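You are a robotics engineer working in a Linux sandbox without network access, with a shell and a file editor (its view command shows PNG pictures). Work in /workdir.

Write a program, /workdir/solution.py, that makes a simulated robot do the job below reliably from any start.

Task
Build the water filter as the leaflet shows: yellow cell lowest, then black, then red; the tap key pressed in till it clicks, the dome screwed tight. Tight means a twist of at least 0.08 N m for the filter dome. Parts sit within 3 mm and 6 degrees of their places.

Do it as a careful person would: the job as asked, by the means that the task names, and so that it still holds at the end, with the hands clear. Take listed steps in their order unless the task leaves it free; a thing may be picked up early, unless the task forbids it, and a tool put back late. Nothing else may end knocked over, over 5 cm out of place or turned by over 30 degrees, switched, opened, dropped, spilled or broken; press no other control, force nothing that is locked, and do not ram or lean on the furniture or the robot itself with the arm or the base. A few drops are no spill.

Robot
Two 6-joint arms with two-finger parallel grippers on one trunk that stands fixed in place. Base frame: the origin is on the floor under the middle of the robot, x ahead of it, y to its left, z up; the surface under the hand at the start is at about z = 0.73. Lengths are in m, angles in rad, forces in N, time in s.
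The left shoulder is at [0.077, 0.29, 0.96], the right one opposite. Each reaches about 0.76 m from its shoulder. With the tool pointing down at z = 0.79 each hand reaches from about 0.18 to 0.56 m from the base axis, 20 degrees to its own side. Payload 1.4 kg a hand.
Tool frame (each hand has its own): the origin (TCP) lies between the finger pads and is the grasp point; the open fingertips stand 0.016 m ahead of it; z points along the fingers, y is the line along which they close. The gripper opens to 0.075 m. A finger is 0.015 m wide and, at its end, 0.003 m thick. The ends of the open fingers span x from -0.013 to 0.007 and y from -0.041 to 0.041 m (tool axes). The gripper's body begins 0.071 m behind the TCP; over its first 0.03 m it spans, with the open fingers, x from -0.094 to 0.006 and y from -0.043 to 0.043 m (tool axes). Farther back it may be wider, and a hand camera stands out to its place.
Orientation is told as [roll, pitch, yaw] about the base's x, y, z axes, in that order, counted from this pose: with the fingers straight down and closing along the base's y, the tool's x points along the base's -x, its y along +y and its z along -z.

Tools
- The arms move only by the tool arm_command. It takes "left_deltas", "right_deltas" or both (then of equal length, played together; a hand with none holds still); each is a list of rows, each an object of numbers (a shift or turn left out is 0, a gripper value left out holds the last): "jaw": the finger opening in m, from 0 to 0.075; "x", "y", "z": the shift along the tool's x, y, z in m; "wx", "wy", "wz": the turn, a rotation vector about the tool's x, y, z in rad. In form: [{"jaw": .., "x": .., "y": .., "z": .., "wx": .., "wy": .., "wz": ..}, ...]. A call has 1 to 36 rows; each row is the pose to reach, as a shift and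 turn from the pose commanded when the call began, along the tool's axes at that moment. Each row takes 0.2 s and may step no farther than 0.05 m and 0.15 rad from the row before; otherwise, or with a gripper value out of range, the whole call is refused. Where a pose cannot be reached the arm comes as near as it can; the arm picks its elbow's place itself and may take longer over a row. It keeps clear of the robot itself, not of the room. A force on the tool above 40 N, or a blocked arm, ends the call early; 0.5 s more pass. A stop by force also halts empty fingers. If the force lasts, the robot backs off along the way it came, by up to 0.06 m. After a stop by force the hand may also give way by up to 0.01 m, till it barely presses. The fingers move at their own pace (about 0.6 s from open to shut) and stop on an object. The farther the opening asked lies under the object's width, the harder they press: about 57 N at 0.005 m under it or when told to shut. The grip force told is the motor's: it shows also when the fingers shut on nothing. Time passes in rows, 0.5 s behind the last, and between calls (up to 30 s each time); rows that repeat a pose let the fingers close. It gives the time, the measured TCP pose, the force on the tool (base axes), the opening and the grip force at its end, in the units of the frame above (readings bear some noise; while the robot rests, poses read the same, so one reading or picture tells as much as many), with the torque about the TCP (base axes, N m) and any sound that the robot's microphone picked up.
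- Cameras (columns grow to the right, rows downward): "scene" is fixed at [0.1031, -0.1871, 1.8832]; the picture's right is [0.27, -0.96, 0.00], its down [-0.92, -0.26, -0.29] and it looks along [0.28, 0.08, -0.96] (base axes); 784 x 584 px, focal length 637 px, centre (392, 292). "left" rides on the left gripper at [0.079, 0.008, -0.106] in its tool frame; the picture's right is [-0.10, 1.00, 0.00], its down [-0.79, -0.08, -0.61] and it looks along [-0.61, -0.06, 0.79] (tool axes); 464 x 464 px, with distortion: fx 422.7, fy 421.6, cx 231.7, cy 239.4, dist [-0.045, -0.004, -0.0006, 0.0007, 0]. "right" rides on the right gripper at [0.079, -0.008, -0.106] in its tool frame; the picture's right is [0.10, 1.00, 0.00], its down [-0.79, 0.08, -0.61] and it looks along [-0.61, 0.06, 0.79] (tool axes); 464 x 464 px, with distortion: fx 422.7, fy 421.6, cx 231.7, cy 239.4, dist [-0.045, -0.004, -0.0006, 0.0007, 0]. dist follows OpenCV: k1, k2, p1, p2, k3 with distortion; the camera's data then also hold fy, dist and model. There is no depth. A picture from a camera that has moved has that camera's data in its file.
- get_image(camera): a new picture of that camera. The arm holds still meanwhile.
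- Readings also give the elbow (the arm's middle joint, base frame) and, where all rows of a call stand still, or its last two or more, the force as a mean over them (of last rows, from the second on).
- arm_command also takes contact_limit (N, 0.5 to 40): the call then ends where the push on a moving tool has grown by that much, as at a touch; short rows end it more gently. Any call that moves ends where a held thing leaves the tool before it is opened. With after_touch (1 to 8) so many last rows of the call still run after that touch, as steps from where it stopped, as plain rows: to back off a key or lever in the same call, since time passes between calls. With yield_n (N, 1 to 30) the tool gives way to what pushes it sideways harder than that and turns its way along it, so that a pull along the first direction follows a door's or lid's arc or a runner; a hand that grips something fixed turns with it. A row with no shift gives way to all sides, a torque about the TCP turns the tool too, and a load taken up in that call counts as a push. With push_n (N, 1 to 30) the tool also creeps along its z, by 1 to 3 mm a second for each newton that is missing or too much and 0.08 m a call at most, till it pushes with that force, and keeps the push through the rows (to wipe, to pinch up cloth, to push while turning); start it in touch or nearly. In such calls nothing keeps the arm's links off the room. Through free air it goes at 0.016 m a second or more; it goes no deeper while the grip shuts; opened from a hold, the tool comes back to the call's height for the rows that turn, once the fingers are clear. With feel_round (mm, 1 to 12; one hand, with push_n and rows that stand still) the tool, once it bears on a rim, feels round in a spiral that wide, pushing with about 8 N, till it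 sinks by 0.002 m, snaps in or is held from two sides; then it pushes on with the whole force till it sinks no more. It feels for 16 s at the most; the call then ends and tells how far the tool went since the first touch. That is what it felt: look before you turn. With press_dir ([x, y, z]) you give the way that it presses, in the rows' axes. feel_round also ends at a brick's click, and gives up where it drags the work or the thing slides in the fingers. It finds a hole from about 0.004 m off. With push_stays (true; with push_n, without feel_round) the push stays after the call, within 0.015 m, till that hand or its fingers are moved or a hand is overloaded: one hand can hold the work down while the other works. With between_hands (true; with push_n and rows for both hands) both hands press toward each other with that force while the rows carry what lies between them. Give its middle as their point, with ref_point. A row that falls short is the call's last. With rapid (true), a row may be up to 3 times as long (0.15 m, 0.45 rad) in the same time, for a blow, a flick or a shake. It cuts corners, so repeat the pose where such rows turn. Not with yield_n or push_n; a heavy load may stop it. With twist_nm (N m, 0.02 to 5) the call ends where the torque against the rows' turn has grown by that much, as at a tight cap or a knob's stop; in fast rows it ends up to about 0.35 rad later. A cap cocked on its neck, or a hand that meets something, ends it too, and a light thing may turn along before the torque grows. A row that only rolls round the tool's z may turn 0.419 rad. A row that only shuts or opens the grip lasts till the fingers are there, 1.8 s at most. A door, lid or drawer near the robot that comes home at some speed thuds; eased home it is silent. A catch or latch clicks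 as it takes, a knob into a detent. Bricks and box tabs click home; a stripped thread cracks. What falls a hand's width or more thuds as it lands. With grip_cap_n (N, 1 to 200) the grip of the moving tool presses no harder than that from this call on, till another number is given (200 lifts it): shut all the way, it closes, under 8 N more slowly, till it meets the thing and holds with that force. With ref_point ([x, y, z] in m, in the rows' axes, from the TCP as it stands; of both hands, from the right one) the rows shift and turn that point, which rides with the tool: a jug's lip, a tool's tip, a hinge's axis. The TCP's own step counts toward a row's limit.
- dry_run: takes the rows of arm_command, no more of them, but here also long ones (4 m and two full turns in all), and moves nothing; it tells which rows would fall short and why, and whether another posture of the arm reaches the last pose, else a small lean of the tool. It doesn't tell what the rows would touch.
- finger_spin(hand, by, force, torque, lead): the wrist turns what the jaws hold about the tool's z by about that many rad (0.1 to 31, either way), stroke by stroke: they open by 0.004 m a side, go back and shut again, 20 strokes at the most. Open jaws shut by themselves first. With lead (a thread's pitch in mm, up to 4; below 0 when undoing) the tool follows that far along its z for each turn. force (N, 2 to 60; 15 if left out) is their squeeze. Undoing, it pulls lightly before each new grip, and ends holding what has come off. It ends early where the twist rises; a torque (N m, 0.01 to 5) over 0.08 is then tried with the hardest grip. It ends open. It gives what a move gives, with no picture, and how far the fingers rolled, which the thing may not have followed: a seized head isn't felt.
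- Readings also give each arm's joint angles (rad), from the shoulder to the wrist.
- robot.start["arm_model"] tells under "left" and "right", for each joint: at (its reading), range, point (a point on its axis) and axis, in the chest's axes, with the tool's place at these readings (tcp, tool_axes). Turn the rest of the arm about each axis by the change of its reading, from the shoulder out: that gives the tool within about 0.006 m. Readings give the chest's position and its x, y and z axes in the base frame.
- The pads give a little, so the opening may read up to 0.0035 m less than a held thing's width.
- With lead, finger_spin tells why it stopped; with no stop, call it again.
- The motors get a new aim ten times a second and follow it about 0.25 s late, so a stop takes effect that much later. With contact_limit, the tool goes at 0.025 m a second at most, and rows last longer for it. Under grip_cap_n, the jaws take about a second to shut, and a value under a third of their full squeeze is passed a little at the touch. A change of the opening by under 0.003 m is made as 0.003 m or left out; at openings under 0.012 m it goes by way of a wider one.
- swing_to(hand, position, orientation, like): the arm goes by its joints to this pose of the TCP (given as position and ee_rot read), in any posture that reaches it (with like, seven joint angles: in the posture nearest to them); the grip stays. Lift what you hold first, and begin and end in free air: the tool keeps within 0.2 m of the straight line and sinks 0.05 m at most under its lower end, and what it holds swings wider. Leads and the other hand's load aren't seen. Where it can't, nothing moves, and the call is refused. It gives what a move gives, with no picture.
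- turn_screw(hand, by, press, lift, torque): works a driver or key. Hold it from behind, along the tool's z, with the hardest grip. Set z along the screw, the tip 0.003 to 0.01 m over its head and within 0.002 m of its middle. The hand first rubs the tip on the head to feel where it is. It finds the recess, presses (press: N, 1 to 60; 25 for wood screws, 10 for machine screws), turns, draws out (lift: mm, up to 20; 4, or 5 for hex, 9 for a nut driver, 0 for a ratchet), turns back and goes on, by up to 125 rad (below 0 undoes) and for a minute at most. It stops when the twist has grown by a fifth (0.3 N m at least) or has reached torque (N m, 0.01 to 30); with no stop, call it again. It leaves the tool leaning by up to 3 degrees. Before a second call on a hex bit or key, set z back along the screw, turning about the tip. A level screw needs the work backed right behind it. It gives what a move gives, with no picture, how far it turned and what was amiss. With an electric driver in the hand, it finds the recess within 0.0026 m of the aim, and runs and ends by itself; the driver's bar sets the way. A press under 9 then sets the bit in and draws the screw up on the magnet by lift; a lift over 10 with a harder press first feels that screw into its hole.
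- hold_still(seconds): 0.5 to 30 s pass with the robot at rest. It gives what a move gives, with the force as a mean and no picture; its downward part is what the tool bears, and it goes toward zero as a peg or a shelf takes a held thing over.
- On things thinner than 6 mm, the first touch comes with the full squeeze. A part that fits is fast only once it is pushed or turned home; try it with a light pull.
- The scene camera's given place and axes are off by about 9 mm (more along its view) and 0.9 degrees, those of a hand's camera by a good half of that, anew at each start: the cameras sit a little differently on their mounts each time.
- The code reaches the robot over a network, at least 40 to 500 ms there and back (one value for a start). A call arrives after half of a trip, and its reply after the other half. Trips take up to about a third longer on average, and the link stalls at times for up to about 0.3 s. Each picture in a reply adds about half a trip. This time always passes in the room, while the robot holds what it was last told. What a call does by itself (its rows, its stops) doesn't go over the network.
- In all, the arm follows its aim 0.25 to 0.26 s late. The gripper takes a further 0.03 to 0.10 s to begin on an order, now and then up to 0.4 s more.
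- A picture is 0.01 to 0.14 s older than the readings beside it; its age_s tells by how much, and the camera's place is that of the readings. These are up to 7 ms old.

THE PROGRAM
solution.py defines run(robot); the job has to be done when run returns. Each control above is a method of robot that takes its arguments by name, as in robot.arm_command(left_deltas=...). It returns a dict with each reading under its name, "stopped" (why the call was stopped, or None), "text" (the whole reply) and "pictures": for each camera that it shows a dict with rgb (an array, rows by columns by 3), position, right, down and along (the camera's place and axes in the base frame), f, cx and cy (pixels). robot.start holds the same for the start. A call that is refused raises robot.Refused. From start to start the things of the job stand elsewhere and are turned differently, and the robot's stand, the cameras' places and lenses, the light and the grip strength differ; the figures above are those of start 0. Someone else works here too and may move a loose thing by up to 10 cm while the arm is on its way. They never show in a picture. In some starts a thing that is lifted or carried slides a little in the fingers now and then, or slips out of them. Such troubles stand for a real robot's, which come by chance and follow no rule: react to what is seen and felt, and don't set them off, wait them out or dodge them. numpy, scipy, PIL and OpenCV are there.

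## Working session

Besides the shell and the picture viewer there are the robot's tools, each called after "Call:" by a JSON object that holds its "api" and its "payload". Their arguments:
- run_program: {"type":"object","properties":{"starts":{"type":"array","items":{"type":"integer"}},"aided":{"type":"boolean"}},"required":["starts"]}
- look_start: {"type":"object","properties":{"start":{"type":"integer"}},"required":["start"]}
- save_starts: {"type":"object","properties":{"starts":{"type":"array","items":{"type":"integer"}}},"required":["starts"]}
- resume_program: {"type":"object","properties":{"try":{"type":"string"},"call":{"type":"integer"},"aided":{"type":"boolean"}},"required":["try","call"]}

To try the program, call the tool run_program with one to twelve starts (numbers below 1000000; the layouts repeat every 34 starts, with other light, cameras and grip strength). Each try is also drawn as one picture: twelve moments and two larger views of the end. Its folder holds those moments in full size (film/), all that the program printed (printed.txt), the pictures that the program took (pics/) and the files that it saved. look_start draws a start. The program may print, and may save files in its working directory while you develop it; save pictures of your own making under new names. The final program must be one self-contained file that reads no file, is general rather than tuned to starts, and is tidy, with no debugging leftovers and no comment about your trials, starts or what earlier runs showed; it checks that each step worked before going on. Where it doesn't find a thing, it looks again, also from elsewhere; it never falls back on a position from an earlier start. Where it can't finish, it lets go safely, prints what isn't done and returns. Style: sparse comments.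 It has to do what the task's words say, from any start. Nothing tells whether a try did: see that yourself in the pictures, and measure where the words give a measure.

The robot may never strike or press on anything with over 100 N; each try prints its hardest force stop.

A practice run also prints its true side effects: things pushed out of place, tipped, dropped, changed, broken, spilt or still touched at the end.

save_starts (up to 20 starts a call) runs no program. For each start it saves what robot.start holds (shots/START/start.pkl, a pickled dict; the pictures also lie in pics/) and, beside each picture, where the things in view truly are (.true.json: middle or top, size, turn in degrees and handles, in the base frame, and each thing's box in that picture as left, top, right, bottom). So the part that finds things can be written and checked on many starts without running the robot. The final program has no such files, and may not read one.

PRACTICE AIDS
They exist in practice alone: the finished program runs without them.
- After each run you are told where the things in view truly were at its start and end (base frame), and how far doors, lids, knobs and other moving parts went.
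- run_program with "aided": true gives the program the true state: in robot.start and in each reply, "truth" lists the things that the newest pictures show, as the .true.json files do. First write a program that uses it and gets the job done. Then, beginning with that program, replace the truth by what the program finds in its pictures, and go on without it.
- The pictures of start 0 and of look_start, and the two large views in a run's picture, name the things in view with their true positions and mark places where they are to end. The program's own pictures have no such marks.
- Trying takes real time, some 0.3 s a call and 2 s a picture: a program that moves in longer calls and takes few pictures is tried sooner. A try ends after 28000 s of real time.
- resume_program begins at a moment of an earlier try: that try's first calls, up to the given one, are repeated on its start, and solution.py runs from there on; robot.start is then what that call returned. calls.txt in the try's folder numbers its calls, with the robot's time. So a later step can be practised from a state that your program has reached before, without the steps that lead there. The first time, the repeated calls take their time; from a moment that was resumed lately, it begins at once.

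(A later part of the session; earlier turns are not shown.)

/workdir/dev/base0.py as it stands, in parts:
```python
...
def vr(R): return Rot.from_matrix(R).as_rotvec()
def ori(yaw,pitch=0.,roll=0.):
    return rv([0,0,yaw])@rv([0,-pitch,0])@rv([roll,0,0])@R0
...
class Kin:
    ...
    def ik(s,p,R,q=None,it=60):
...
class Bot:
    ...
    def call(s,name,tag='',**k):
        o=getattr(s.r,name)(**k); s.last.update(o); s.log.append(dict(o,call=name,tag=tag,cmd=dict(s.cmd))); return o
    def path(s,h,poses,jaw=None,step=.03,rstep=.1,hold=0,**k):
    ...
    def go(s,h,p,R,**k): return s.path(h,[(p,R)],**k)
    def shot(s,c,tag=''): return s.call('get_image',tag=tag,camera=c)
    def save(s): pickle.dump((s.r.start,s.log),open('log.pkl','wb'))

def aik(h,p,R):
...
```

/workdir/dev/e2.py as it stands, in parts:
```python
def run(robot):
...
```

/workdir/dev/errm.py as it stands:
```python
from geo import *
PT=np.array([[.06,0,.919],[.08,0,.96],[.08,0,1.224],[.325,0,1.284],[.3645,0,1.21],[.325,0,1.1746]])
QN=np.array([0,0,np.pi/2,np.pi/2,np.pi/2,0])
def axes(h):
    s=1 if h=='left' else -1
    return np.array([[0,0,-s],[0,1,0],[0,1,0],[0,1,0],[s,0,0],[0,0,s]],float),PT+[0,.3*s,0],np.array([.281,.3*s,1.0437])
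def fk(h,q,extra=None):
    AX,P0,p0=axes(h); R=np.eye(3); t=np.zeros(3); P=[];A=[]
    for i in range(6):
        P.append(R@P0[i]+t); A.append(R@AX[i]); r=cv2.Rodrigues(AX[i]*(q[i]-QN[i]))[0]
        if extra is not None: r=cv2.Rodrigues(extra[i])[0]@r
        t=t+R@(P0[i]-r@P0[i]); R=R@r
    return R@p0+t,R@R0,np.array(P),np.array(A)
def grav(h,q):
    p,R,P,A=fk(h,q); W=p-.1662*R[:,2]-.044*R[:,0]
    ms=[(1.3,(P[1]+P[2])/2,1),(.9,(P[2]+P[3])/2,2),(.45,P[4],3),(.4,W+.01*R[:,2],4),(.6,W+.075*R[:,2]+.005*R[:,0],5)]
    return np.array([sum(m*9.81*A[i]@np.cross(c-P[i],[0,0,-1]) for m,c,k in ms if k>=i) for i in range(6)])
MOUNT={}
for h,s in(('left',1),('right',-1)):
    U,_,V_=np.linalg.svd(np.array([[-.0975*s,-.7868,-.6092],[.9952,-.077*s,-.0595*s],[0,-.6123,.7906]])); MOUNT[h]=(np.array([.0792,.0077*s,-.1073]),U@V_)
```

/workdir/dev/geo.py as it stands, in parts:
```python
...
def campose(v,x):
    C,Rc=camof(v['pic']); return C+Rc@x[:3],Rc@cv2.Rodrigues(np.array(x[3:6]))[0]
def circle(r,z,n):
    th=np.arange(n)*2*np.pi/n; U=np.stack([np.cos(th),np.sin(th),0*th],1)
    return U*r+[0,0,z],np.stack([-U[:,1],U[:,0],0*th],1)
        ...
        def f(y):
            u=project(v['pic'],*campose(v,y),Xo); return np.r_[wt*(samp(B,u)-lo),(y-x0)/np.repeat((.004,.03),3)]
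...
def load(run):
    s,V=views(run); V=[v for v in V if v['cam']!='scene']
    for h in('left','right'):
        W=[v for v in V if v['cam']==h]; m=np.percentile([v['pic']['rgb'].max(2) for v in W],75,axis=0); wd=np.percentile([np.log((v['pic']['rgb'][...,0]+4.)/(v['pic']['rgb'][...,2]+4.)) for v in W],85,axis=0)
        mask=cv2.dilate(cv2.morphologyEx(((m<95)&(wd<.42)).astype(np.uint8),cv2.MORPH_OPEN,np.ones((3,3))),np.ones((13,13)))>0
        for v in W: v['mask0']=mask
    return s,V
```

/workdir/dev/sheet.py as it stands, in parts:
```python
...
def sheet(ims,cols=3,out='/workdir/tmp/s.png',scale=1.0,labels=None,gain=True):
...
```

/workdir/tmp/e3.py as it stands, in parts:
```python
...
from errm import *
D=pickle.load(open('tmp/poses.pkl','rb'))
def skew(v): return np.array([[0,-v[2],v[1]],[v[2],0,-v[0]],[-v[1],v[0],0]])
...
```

```bash
cd /workdir; OMP_NUM_THREADS=1 python3 tmp/e3.py omtk omtkg omtkb omtkl omtkgb omtkgbl omtkgbs | cut -c1-200
sed -i "s/if mode=='omd' and 0:.*/if mode=='omtkgbl': y=x*np.concatenate([np.broadcast_to(v['B'][k][1],v['B'][k][0].shape[1]) for k in mode]); d=np.degrees; print('o',d(y[:6]).round(1),'m',(y[6:9]*1e3).round(1),d(y[9:12]).round(1),'t',(y[12:15]*1e3).round(0),'k',d(y[15:18]).round(1),'g',d(y[19:23]).round(2),'b',d(y[24:30]).round(2),'l',(y[30:]*250).round(1))/" tmp/e3.py; python3 tmp/e3.py omtkgbl | grep -v omtk
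```

```text
0 l omtk 1.8 1.0/0.22 | omtkg 1.1 0.7/0.15 | omtkb 1.0 0.6/0.20 | omtkl 1.8 1.0/0.22 | omtkgb 0.4 0.4/0.11 | omtkgbl 0.3 0.4/0.10 | omtkgbs 0.4 0.4/0.11
0 r omtk 2.0 1.1/0.17 | omtkg 1.6 0.9/0.19 | omtkb 1.1 0.8/0.13 | omtkl 1.9 0.9/0.17 | omtkgb 0.7 0.6/0.13 | omtkgbl 0.7 0.6/0.12 | omtkgbs 0.6 0.6/0.11
21 l omtk 1.5 1.0/0.19 | omtkg 0.8 0.7/0.14 | omtkb 0.8 0.7/0.16 | omtkl 1.6 0.9/0.20 | omtkgb 0.3 0.4/0.09 | omtkgbl 0.3 0.4/0.09 | omtkgbs 0.3 0.4/0.08
21 r omtk 1.9 1.0/0.25 | omtkg 1.1 0.8/0.19 | omtkb 1.2 0.7/0.17 | omtkl 1.5 0.8/0.26 | omtkgb 0.7 0.6/0.15 | omtkgbl 0.6 0.5/0.13 | omtkgbs 0.6 0.5/0.13
28 l omtk 2.0 1.0/0.21 | omtkg 1.0 0.7/0.18 | omtkb 1.5 0.7/0.19 | omtkl 1.5 0.7/0.19 | omtkgb 0.4 0.5/0.10 | omtkgbl 0.4 0.4/0.10 | omtkgbs 0.4 0.5/0.10
28 r omtk 2.0 0.8/0.22 | omtkg 1.2 0.7/0.18 | omtkb 1.0 0.6/0.18 | omtkl 1.9 0.8/0.23 | omtkgb 0.5 0.4/0.12 | omtkgbl 0.5 0.4/0.12 | omtkgbs 0.5 0.4/0.12
7 l omtk 1.9 0.9/0.21 | omtkg 1.0 0.7/0.17 | omtkb 1.3 0.7/0.25 | omtkl 1.8 0.8/0.22 | omtkgb 0.4 0.5/0.10 | omtkgbl 0.3 0.5/0.10 | omtkgbs 0.4 0.5/0.10
7 r omtk 2.2 0.8/0.25 | omtkg 1.0 0.7/0.15 | omtkb 1.3 0.6/0.18 | omtkl 1.9 0.9/0.26 | omtkgb 0.5 0.6/0.11 | omtkgbl 0.6 0.6/0.11 | omtkgbs 0.5 0.6/0.11
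o [-0.4  0.1  0.4 -2.9 -1.4  1.8] m [-0.5 -3.4  3.5] [-0.3  0.   0.1] t [-11.   3.   2.] k [-0.  -1.   0.1] g [ 0.06 -0.    0.52  1.27] b [-0.12 -0.03 -0.02 -0.02 -0.05 -0.04] l [0.3 0.3 3.2]
o [-0.3 -1.2  0.3  2.2 -1.1 -0.3] m [ 1.2 -0.3  2.6] [-0.  -0.1 -0. ] t [10. -1. -3.] k [-0.1 -0.3 -0. ] g [0.08 0.04 0.61 0.87] b [-0.16 -0.03 -0.02 -0.04 -0.07 -0.07] l [-0.4  1.   4.6]
o [-0.4  0.3 -0.6 -0.3 -1.2  0.5] m [-0.7 -5.5  5.3] [ 0.3 -0.1  0.1] t [-3.  1. -1.] k [ 0.  -0.9  0.1] g [0.06 0.04 0.42 1.18] b [-0.12 -0.02  0.01 -0.   -0.05 -0.02] l [-0.1  0.7  0.6]
o [-0.4  0.3  0.4 -3.7 -2.   1.1] m [-5.1 -2.1  0.1] [ 0.4 -0.7  0.1] t [-12.  -3.   2.] k [-0.2 -1.3 -0.1] g [0.05 0.02 0.52 1.12] b [-0.13  0.    0.03 -0.01 -0.04 -0.04] l [-0.8 -0.3  1.1]
o [ 0.3 -1.2 -0.4 -1.5  1.3 -0.9] m [ 6.8  3.2 -6.3] [ 0.6  0.8 -0.1] t [-7. -2.  1.] k [-0.   0.3 -0. ] g [0.07 0.12 0.48 1.26] b [-0.13  0.    0.02  0.01 -0.05 -0.01] l [-0.5  1.   1.8]
o [-0.2  0.3  0.1 -0.6 -1.   1.7] m [-1.2  2.4 -1.1] [-0.  -0.2 -0. ] t [-0. -3. -0.] k [-0.2 -0.9 -0. ] g [0.03 0.03 0.42 0.99] b [-0.13 -0.01 -0.   -0.01 -0.04 -0.01] l [0.1 0.2 0.1]
o [-0.4 -0.2 -0.  -1.1 -1.5 -3.5] m [ 1.9 -0.8 -0. ] [-0.2  0.1  0.1] t [-5. -1. -0.] k [ 0.1 -0.6  0.1] g [ 0.06 -0.    0.64  1.14] b [-0.13 -0.    0.   -0.01 -0.04 -0.03] l [-0.4  0.6  1.2]
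o [-0.2 -0.  -0.1  1.  -0.9 -0.7] m [ 9.  -6.8 -8.2] [-0.2  0.   0.2] t [ 4. -1. -3.] k [-0.  -0.8 -0. ] g [0.05 0.01 0.53 0.98] b [-0.12 -0.01  0.02 -0.   -0.06 -0.02] l [0.  0.7 1.3]
```

```bash
cd /workdir
cat > tmp/f.py <<'E'
import sys; sys.path.insert(0,'dev')
from errm import *
for run in('005_start0','005_start7','005_start21','005_start28'):
    s,L=pickle.load(open(f'runs/{run}/log.pkl','rb'))
    for h in('left','right'):
        prev=s; E=[];S=[];Gv=[]; pc=None
        for l in L:
            if 't' not in l: continue
            q=np.array(l[h+'_joint angles'])[[0,1,3,4,5,6]]; q0=np.array(prev[h+'_joint angles'])[[0,1,3,4,5,6]]; prev=l
            if abs(q-q0).max()<.02: continue
            qc=aik(h,*l['cmd'][h]); E.append(qc-q); S.append(np.tanh((q-q0)/.03)); Gv.append(grav(h,q))
        E,S,Gv=map(np.array,(E,S,Gv)); out=[]
        for j in range(6):
            A=np.c_[np.ones(len(E)),S[:,j]]; o=least_squares(lambda x:A@x-E[:,j]*1e3,np.zeros(2),loss='soft_l1'); out.append('%5.1f %5.1f (%.1f)'%(*o.x,np.median(abs(o.fun))*1.5))
        print(run[9:],h[0],' | '.join(out))
E
python3 tmp/f.py
```

```text
0 l   0.8   2.6 (2.3) |   1.5   7.8 (5.8) |  -2.3   8.0 (5.9) |   0.1   2.8 (6.0) |   0.2   7.0 (2.7) |   0.6   5.3 (3.7)
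0 r   0.5   3.2 (2.8) |   0.8  11.0 (6.4) |  -0.9   5.6 (7.4) |  -1.1   4.4 (4.9) |  -0.5   5.3 (2.7) |   0.4   6.1 (3.0)
7 l  -1.0   2.2 (3.2) |   2.6   7.4 (6.8) |   0.1   7.7 (5.0) |   1.5   5.5 (4.2) |  -0.5   5.6 (4.1) |   0.1   4.5 (3.4)
7 r   0.4   2.2 (2.0) |   2.0   9.6 (6.6) |  -2.5   6.0 (6.1) |   0.7   2.8 (4.8) |  -0.8   5.2 (2.5) |   1.4   4.4 (2.7)
21 l   0.1   2.5 (2.3) |   1.0  10.6 (5.5) |  -3.2   6.7 (4.9) |   3.0   4.4 (3.9) |   0.3   6.0 (2.8) |   0.5   3.8 (2.6)
21 r  -0.6   2.3 (1.6) |   1.7   9.0 (3.3) |  -2.3   5.7 (4.4) |   0.3   2.1 (3.4) |  -0.7   6.5 (2.2) |  -0.4   6.3 (3.2)
28 l   0.8   3.7 (3.5) |   2.9   9.1 (6.4) |  -0.7   6.4 (3.5) |   1.4   4.2 (7.1) |   0.9   6.8 (3.0) |   0.2   7.0 (3.3)
28 r  -0.8   2.9 (1.7) |   1.8   8.2 (8.2) |  -0.3   6.3 (5.9) |  -0.4   3.7 (5.1) |  -1.4   6.5 (4.0) |   1.2   5.2 (2.3)
```

```bash
cd /workdir; cat > tmp/e4.py <<'E'
import sys; sys.path.insert(0,'dev')
from errm import *
D=pickle.load(open('tmp/poses.pkl','rb'))
def skew(v): return np.array([[0,-v[2],v[1]],[v[2],0,-v[0]],[-v[1],v[0],0]])
G_=[]
for run in sorted(set(v['run'] for v in D)):
  s,L=pickle.load(open(f'runs/{run}/log.pkl','rb'))
  for h in('left','right'):
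    W=[v for v in D if v['run']==run and v['cam']==h and v['qual']>.55 and v['qprev'] is not None]
    for v in W:
        p,R,P,A=fk(h,v['q']); v['g']=grav(h,v['q']); v['sg']=np.tanh((v['q']-v['qprev'])/.02); c,M=MOUNT[h]; v['er']=aik(h,*L[v['i']]['cmd'][h])-v['q']
        v['Jt']=np.vstack([np.cross(A,p-P).T,A.T]); Z=np.zeros((3,3)); I=np.eye(3)
        v['A']=np.hstack([v['Jt']*.03,np.block([[R,skew(R@c)@R],[Z,R]])*np.repeat([.005,.008],3),np.vstack([I,Z])*.01,np.vstack([-skew(p-P[0]),I])*.015])
        C,Rc=campose(v,v['x']); Rt=Rc@M.T; pt=C-Rt@c; v['e']=np.r_[pt-v['p'],vr(Rt@v['R'].T)]
        Tm=np.block([[Rc,skew(Rt@c)@Rc],[np.zeros((3,3)),Rc]]); S=Tm@np.linalg.inv(v['J'].T@v['J'])@Tm.T*.5+np.diag([.0003**2]*3+[.0007**2]*3); v['L']=np.linalg.cholesky(np.linalg.inv(S)).T
    G_.append(W)
def test(name,f):
    n=f(G_[0][0]).shape[0]*6; N=18*len(G_)+n; A=[];b=[]
    for k,W in enumerate(G_):
        for v in W:
            a=np.zeros((6,N)); a[:,18*k:18*k+18]=v['A']; a[:,-n:]=np.hstack([v['Jt']*r*.02 for r in f(v)]); A.append(v['L']@a); b.append(v['L']@v['e'])
    A=np.array(A);b=np.array(b);w=np.ones(len(b))
    for it in range(6):
        AA=(A*w[:,None,None]).reshape(-1,N); x=np.linalg.solve(AA.T@AA+np.eye(N),AA.T@(b*w[:,None]).ravel()); chi=((b-A@x)**2).mean(1); w=1/np.sqrt(1+chi/2)
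    print(name,round(np.median(chi),2),round(np.log(1+chi/2).mean(),3)); print((x[-n:]*20).reshape(-1,6).round(1))
    return x[:-n].reshape(-1,18)
band=np.array([.004,.012,.01,.006,.007,.006]); kp=np.array([80,80,80,10,10,10])
test('g sg',lambda v:np.array([v['g'],v['sg']]))
test('g e',lambda v:np.array([v['g'],v['er']/band]))
test('g tanh e',lambda v:np.array([v['g'],np.tanh(v['er']/band*2)]))
for t0 in(.3,1):
    x=test('g tanh tau',lambda v:np.array([v['g'],np.tanh((v['er']-v['g']/kp)/band/t0)]))
test('all',lambda v:np.array([v['g'],v['sg'],v['er']/band,np.tanh((v['er']-v['g']/kp)/band*2)]))
x=x*np.r_[[30]*6,[5]*3,[8]*3,[10]*3,[15]*3]; print(x.round(0)); print(x.mean(0).round(1),x.std(0).round(1))
E
OMP_NUM_THREADS=1 python3 tmp/e4.py
```

```text
g sg 0.97 0.508
[[ 0.   0.8  0.1  8.9 19.8 -1. ]
 [-2.3 -0.3  0.1 -0.1 -0.9 -0.5]]
g e 1.34 0.586
[[ 0.   0.9  0.   9.6 18.9 19.6]
 [-2.  -0.6 -0.   0.  -0.6 -0.3]]
g tanh e 1.09 0.547
[[ 0.   0.9  0.   9.4 20.3 11.8]
 [-2.4 -0.6 -0.  -0.1 -0.7 -0.3]]
g tanh tau 0.92 0.513
[[ 0.   0.8 -0.   7.7 15.5 11.1]
 [-2.2 -0.1 -1.1 -1.6 -1.2 -0.2]]
g tanh tau 0.93 0.509
[[ 0.   0.8 -0.   7.5 12.6 11.3]
 [-3.1 -2.2 -1.2 -1.9 -1.7 -0.4]]
all 0.7 0.403
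[[ 0.   0.8 -0.   7.5 13.8 -1.7]
 [-1.6  0.   0.1 -0.1 -0.1 -0. ]
 [-0.4 -0.6 -0.3 -0.  -0.1 -0.3]
 [-0.6 -0.5 -0.5 -1.6 -1.5 -0.1]]
[[ -6.   4.   4. -53. -25.  29.  -0.  -4.   4.  -4.   1.  -1. -10.   3.   2.   0. -17.   1.]
 [ -5. -12.   3.  37. -19.  -5.   1.  -0.   3.  -2.  -2.  -0.  10.  -1.  -4.  -2.  -5.  -1.]
 [ -7.   5. -12.  -5. -20.   7.  -1.  -6.   5.   5.  -3.   1.  -3.   0.  -2.   1. -15.   2.]
 [ -6.   4.  10. -66. -35.  19.  -5.  -2.   1.   8. -13.   2. -12.  -3.   2.  -2. -23.  -2.]
 [  3. -17.  -1. -27.  23. -16.   7.   3.  -6.  11.  15.   0.  -7.  -3.   0.   0.   4.  -1.]
 [ -4.  -1.   6. -12. -18.  28.  -1.   2.  -1.  -1.  -3.   1.   0.  -2.  -0.  -3. -17.  -1.]
 [ -7.  -1.  -2. -22. -27. -59.   2.  -1.   0.  -3.   2.   4.  -5.  -0.  -0.   2. -11.   2.]
 [ -3.  -1.  -3.  17. -15. -11.   9.  -7.  -8.  -4.   0.   1.   4.  -1.  -2.  -0. -13.  -1.]]
[ -4.3  -2.3   0.6 -16.4 -17.2  -1.    1.5  -1.7  -0.2   1.3  -0.3   1.1  -2.8  -0.9  -0.6  -0.6 -11.9  -0.1] [ 3.2  7.6  6.2 31.8 16.2 27.2  4.3  3.4  4.1  5.6  7.2  1.5  6.9  1.8  1.8  1.7  7.8  1.3]
```

```bash
cd /workdir; cat > dev/e3.py <<'E'
def run(robot):
    b=Bot(robot); rng=np.random.default_rng(2); T={t['name']:t for t in robot.start['truth']}
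    bx,by,_=T['teak board']['centre']
    b.go('left',[.33,.28,1.0],ori(0,.9)); b.go('right',[.33,-.32,1.0],ori(0,.2))
    for w in (.075,.055,.035,.015,0):
        b.go('left',*b.cmd['left'],jaw=w,hold=4); b.shot('left','jaw')
    b.go('left',[.25,.28,1.0],ori(0,.2),jaw=.075)
    h='right'; K=b.kin[h]
    for p,R in (([.46,0,.93],ori(.6,.6)),([.35,-.25,.85],ori(0,.2))):
        b.go(h,p,R); q0=aik(h,p,R)
        q=q0.copy()
        for k in range(36):
            q=q0+(q-q0)*.9+rng.normal(size=6)*np.array([.004,.012,.01,.006,.007,.006])*rng.choice([.4,1,2])
            b.go(h,*K.fk(q),tag='fr',hold=int(rng.choice([0,0,3])))
            if k%9==0: b.call('hold_still',tag='wait',seconds=2)
    for pit in (.2,.6):
        b.go(h,[bx+.03,-.25+by,.82],ori(0,pit),jaw=0); b.go(h,[bx+.03,-.25+by,.78],ori(0,pit))
        for z in np.arange(.772,.70,-.006):
            o=b.go(h,[bx+.03,-.25+by,z],ori(0,pit),tag='press'); print(round(z,3),o['right_position'],o['right_ee_rot'],o['right_wrist_force'],o['right_ft_torque'])
            if o['right_wrist_force'][2]>24 or o['stopped']: break
        b.go(h,[bx+.03,-.25+by,.82],ori(0,pit))
    b.save()
E
cat dev/base0.py dev/e3.py > solution.py
```

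```text
(no output)
```

Call:
{"api": "run_program", "payload": {"starts": [0], "aided": true}}

```text
start 0: the program ran to its end; ended at 135 s after 125 calls; force stops 1, the hardest at 40 N; side effects: none; picture: runs/006_start0/film.png
truly, at the start (base frame, m): mineral stone case middle [0.52, 0.14, 0.765], turned -90.0 degrees; filter deck middle [0.385, 0.175, 0.755], turned -90.0 degrees; cartridge sleeve middle [0.303, -0.02, 0.774], turned 49.0 degrees; sand cell middle [0.319, -0.194, 0.752], turned -147.0 degrees; charcoal cell middle [0.585, -0.145, 0.752], turned 146.0 degrees; resin cell middle [0.581, -0.255, 0.752], turned -18.0 degrees; tank ring middle [0.385, 0.363, 0.784], turned -84.0 degrees; tank lid middle [0.452, -0.419, 0.761], turned -134.0 degrees; tap key middle [0.365, -0.25, 0.752], turned -9.0 degrees; filter dome middle [0.489, -0.141, 0.771], turned 179.0 degrees; filter tank middle [0.461, 0.0, 0.804], turned -90.0 degrees; teak board middle [0.46, 0.0, 0.742], turned -90.0 degrees; red checked towel middle [0.424, -0.737, 0.751], its own corners [[0.417, -0.645, 0.731], [0.355, -0.778, 0.731], [0.43, -0.826, 0.741], [0.454, -0.665, 0.731]], 25% lying open; wooden tray middle [-0.02, -0.615, 0.741], turned 0.0 degrees
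truly, at the end (base frame, m): mineral stone case middle [0.52, 0.14, 0.765], turned -90.0 degrees; filter deck middle [0.385, 0.175, 0.755], turned -90.0 degrees; cartridge sleeve middle [0.303, -0.02, 0.774], turned 49.0 degrees; sand cell middle [0.319, -0.194, 0.752], turned -147.0 degrees; charcoal cell middle [0.585, -0.145, 0.752], turned 146.0 degrees; resin cell middle [0.581, -0.255, 0.752], turned -18.0 degrees; tank ring middle [0.385, 0.363, 0.784], turned -84.0 degrees; tank lid middle [0.452, -0.419, 0.761], turned -134.0 degrees; tap key middle [0.365, -0.25, 0.752], turned -9.0 degrees; filter dome middle [0.489, -0.141, 0.771], turned 179.0 degrees; filter tank middle [0.461, 0.0, 0.804], turned -90.0 degrees; teak board middle [0.46, 0.0, 0.742], turned -90.0 degrees; filter leaflet middle [0.749, -0.329, 0.863], turned -90.0 degrees
0.772 [0.4906, -0.2483, 0.7782] [-0.004, -0.213, 0.0] [0.0, 0.6, 0.3] [-0.02, 0.05, 0.0]
0.766 [0.4916, -0.249, 0.7731] [-0.004, -0.215, -0.002] [0.4, 0.7, 0.7] [0.0, 0.02, 0.01]
0.76 [0.491, -0.2489, 0.7663] [-0.004, -0.211, -0.002] [0.3, 0.5, 0.3] [-0.02, 0.0, -0.03]
0.754 [0.4917, -0.2491, 0.7602] [-0.004, -0.215, -0.002] [1.7, 0.8, 0.8] [-0.02, 0.02, -0.03]
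0.748 [0.4916, -0.2491, 0.7596] [-0.004, -0.213, -0.002] [-2.1, 0.6, 3.6] [-0.06, 0.02, -0.03]
0.742 [0.4916, -0.2491, 0.7592] [-0.004, -0.213, -0.002] [-1.5, 0.5, 6.5] [-0.02, 0.05, -0.05]
0.736 [0.4915, -0.249, 0.7586] [-0.004, -0.213, -0.002] [-1.7, 0.7, 10.3] [-0.05, 0.08, -0.04]
0.73 [0.4915, -0.2489, 0.7581] [-0.004, -0.213, -0.002] [-3.9, 0.0, 11.3] [-0.03, 0.13, -0.04]
0.724 [0.4914, -0.249, 0.7578] [-0.004, -0.213, -0.002] [-4.1, 0.1, 14.6] [-0.05, 0.09, -0.01]
0.718 [0.4915, -0.249, 0.7573] [-0.004, -0.211, -0.002] [-5.9, -0.6, 18.1] [-0.02, 0.13, -0.03]
0.712 [0.4916, -0.249, 0.7568] [-0.003, -0.208, -0.002] [-6.2, 1.0, 20.5] [-0.04, 0.18, -0.08]
0.706 [0.4918, -0.2488, 0.756] [-0.003, -0.204, -0.002] [-6.0, -0.5, 22.6] [-0.03, 0.2, -0.01]
0.7 [0.4919, -0.2488, 0.7555] [-0.005, -0.199, -0.002] [-7.9, -0.8, 26.2] [-0.05, 0.23, -0.01]
0.772 [0.4927, -0.2498, 0.7771] [0.007, -0.607, -0.007] [0.9, 1.0, 0.8] [0.0, 0.03, -0.02]
0.766 [0.4925, -0.2495, 0.7706] [0.007, -0.606, -0.007] [0.3, -0.6, 1.0] [0.03, 0.03, 0.0]
0.76 [0.4931, -0.2503, 0.7651] [0.007, -0.607, -0.007] [0.5, -0.7, 0.9] [0.03, -0.02, -0.03]
0.754 [0.4941, -0.2498, 0.7639] [0.009, -0.614, -0.007] [-0.7, -0.3, 4.7] [0.01, 0.07, -0.02]
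0.748 [0.4968, -0.2491, 0.7634] [0.011, -0.628, -0.007] [-2.6, -1.1, 6.7] [-0.02, 0.11, -0.05]
0.742 [0.4999, -0.2487, 0.763] [0.012, -0.644, -0.008] [-2.2, -0.9, 5.8] [0.06, 0.05, 0.01]
0.736 [0.5049, -0.2479, 0.7626] [0.016, -0.665, -0.01] [-6.2, -0.2, 13.6] [0.01, 0.12, 0.02]
0.73 [0.5081, -0.2479, 0.7624] [0.019, -0.679, -0.012] [-6.7, -1.8, 13.6] [-0.01, 0.14, 0.0]
0.724 [0.513, -0.2471, 0.7619] [0.021, -0.7, -0.014] [-8.3, -1.1, 15.6] [-0.07, 0.11, -0.02]
0.718 [0.5196, -0.2466, 0.7618] [0.024, -0.724, -0.017] [-8.0, -0.6, 18.4] [0.0, 0.14, -0.03]
STOP stopped in row 1 (right hand): the force on the tool passed its limit at 40 N (the readings are from after the stop); the commanded pose is now the measured one
0.712 [0.528, -0.2455, 0.7652] [0.031, -0.766, -0.023] [-0.7, -0.7, 0.9] [-0.02, 0.01, 0.03]
```

```bash
cd /workdir; cat > tmp/f.py <<'E'
import sys; sys.path.insert(0,'dev')
from errm import *
s,L=pickle.load(open('runs/006_start0/log.pkl','rb')); h='right'; K=Kin(s,h)
rows=[];prev=None
for l in L:
    if 't' not in l: continue
    q=np.array(l[h+'_joint angles'])[[0,1,3,4,5,6]]; qc=K.ik(*l['cmd'][h],q)[0]
    if l['tag']=='fr': rows.append((qc,q,prev,pc))
    if l['tag']=='wait': print('wait',((q-prev)*1e3).round())
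    prev=q;pc=qc
R=np.array(rows)*1e3
im=np.full((2*260,6*260,3),255,np.uint8)
for k,RR in enumerate((R[:36],R[36:])):
    for j in range(6):
        ox,oy=130+260*j,130+260*k; cv2.line(im,(ox-120,oy),(ox+120,oy),(200,200,200)); cv2.line(im,(ox,oy-120),(ox,oy+120),(200,200,200))
        x=RR[:,0,j]-RR[:,2,j]; y=RR[:,1,j]-RR[:,2,j]
        for a,b_ in zip(x,y): cv2.circle(im,(int(ox+a*3),int(oy-b_*3)),2,(200,0,0),-1)
        o=least_squares(lambda p:np.maximum(x-p[0]-p[1],0)+np.minimum(x-p[0]+p[1],0)-y,[0,4.]); print(k,j,o.x.round(1),o.fun.std().round(1))
sheet([l['pictures']['left']['rgb'][:,:,::-1].copy() for l in L if l['tag']=='jaw'],5,scale=.672)
cv2.imwrite('tmp/s.png',np.vstack([im,cv2.imread('tmp/s.png')[:,:1560]]))
print([l['left_grip_width'] for l in L[2:12] if 't' in l])
for l in L:
    if l['tag']=='press':
        q=np.array(l[h+'_joint angles'])[[0,1,3,4,5,6]]; qc=K.ik(*l['cmd'][h],q)[0]; p,R,P,A=K.fk(q,True); tau=np.cross(A,p-P)@l['right_wrist_force']+A@l['right_ft_torque']
        if l['right_wrist_force'][2]>17: print(((qc-q)*1e3).round(),tau.round(2))
E
python3 tmp/f.py
```

```text
wait [0. 0. 0. 0. 0. 0.]
wait [0. 0. 0. 0. 0. 0.]
wait [0. 0. 2. 0. 0. 0.]
wait [0. 0. 0. 0. 0. 0.]
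wait [0. 0. 0. 0. 0. 0.]
wait [0. 0. 0. 0. 0. 0.]
wait [0. 0. 0. 0. 0. 0.]
wait [0. 0. 0. 0. 0. 0.]
0 0 [-1.3  2.4] 1.2
0 1 [-2.2 14.2] 1.3
0 2 [2.3 8.1] 3.6
0 3 [-1.8  4.8] 3.3
0 4 [0.6 4.7] 2.1
0 5 [-2.4  4.4] 1.8
1 0 [-0.5  3.6] 1.6
1 1 [0.7 9.9] 2.2
1 2 [-2.2  4.9] 2.5
1 3 [-2.5  3.3] 2.5
1 4 [-0.3  5. ] 2.5
1 5 [-0.9  4.9] 2.5
[0.0749, 0.0551, 0.035, 0.0149, 0.0]
[ -4.  93.   6. -89.  -6.  -4.] [ 0.01 -6.16 -1.58  1.45 -0.01 -0.01]
[  -4.  102.   13. -109.   -6.   -4.] [ 0.67 -7.09 -2.    1.53 -0.26  0.11]
[  -4.  112.   20. -128.   -6.   -4.] [ 0.08 -7.95 -2.44  1.55 -0.03 -0.02]
[  -4.  122.   25. -149.   -6.   -4.] [ 0.05 -9.01 -2.44  2.06 -0.01 -0.04]
[ 0. 88. 11. 27.  2. -2.] [ 0.13 -6.41 -1.77 -0.5   0.07  0.01]
```

View /workdir/tmp/s.png

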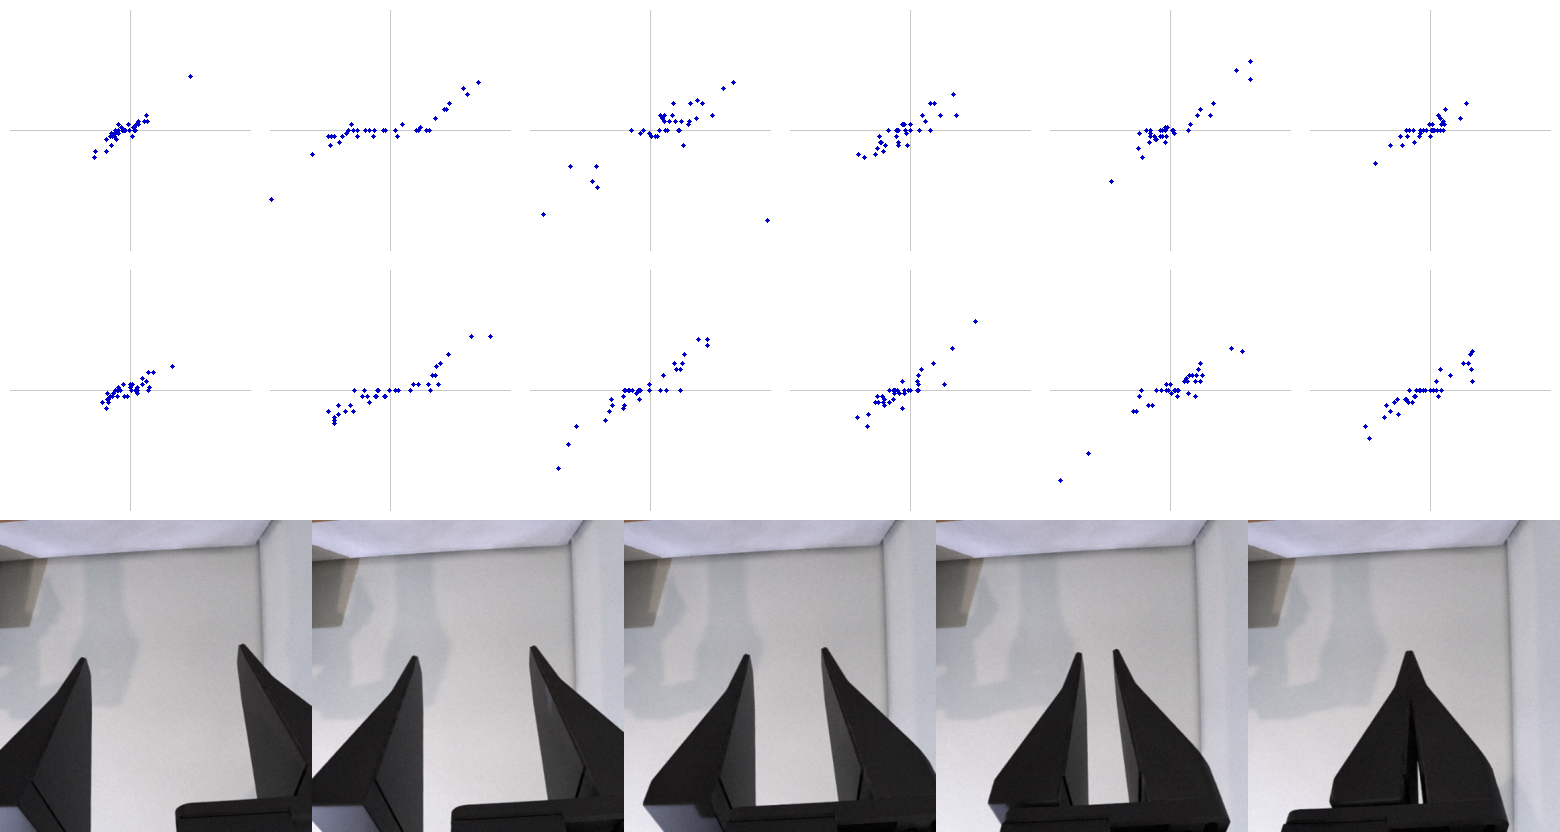

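```bash
cd /workdir; ls; ls dev tmp runs; wc -l dev/*.py
```

```text
dev
pics
runs
shots
solution.py
start0
tmp
dev:
base0.py
e1.py
e2.py
e3.py
errm.py
geo.py
off.py
sheet.py

runs:
003_start0
004_start0
004_start27
004_start9
005_start0
005_start21
005_start28
005_start7
006_start0

tmp:
ba.py
board0.png
box.py
c1.py
e.py
e2.py
e3.py
e4.py
f.py
lay.png
lay.py
leaf0.png
poses.pkl
reach.py
s.png
s2.png
sheet0.png
sheet1.png
sheet2.png
sheet3.png
sheet4.png
sheet5.png
t.py
tab.py
truth.pkl
vote.py
x_005_start0.pkl
x_005_start21.pkl
x_005_start28.pkl
x_005_start7.pkl
  137 dev/base0.py
   20 dev/e1.py
   25 dev/e2.py
   22 dev/e3.py
   20 dev/errm.py
  113 dev/geo.py
   31 dev/off.py
   16 dev/sheet.py
  384 total
```

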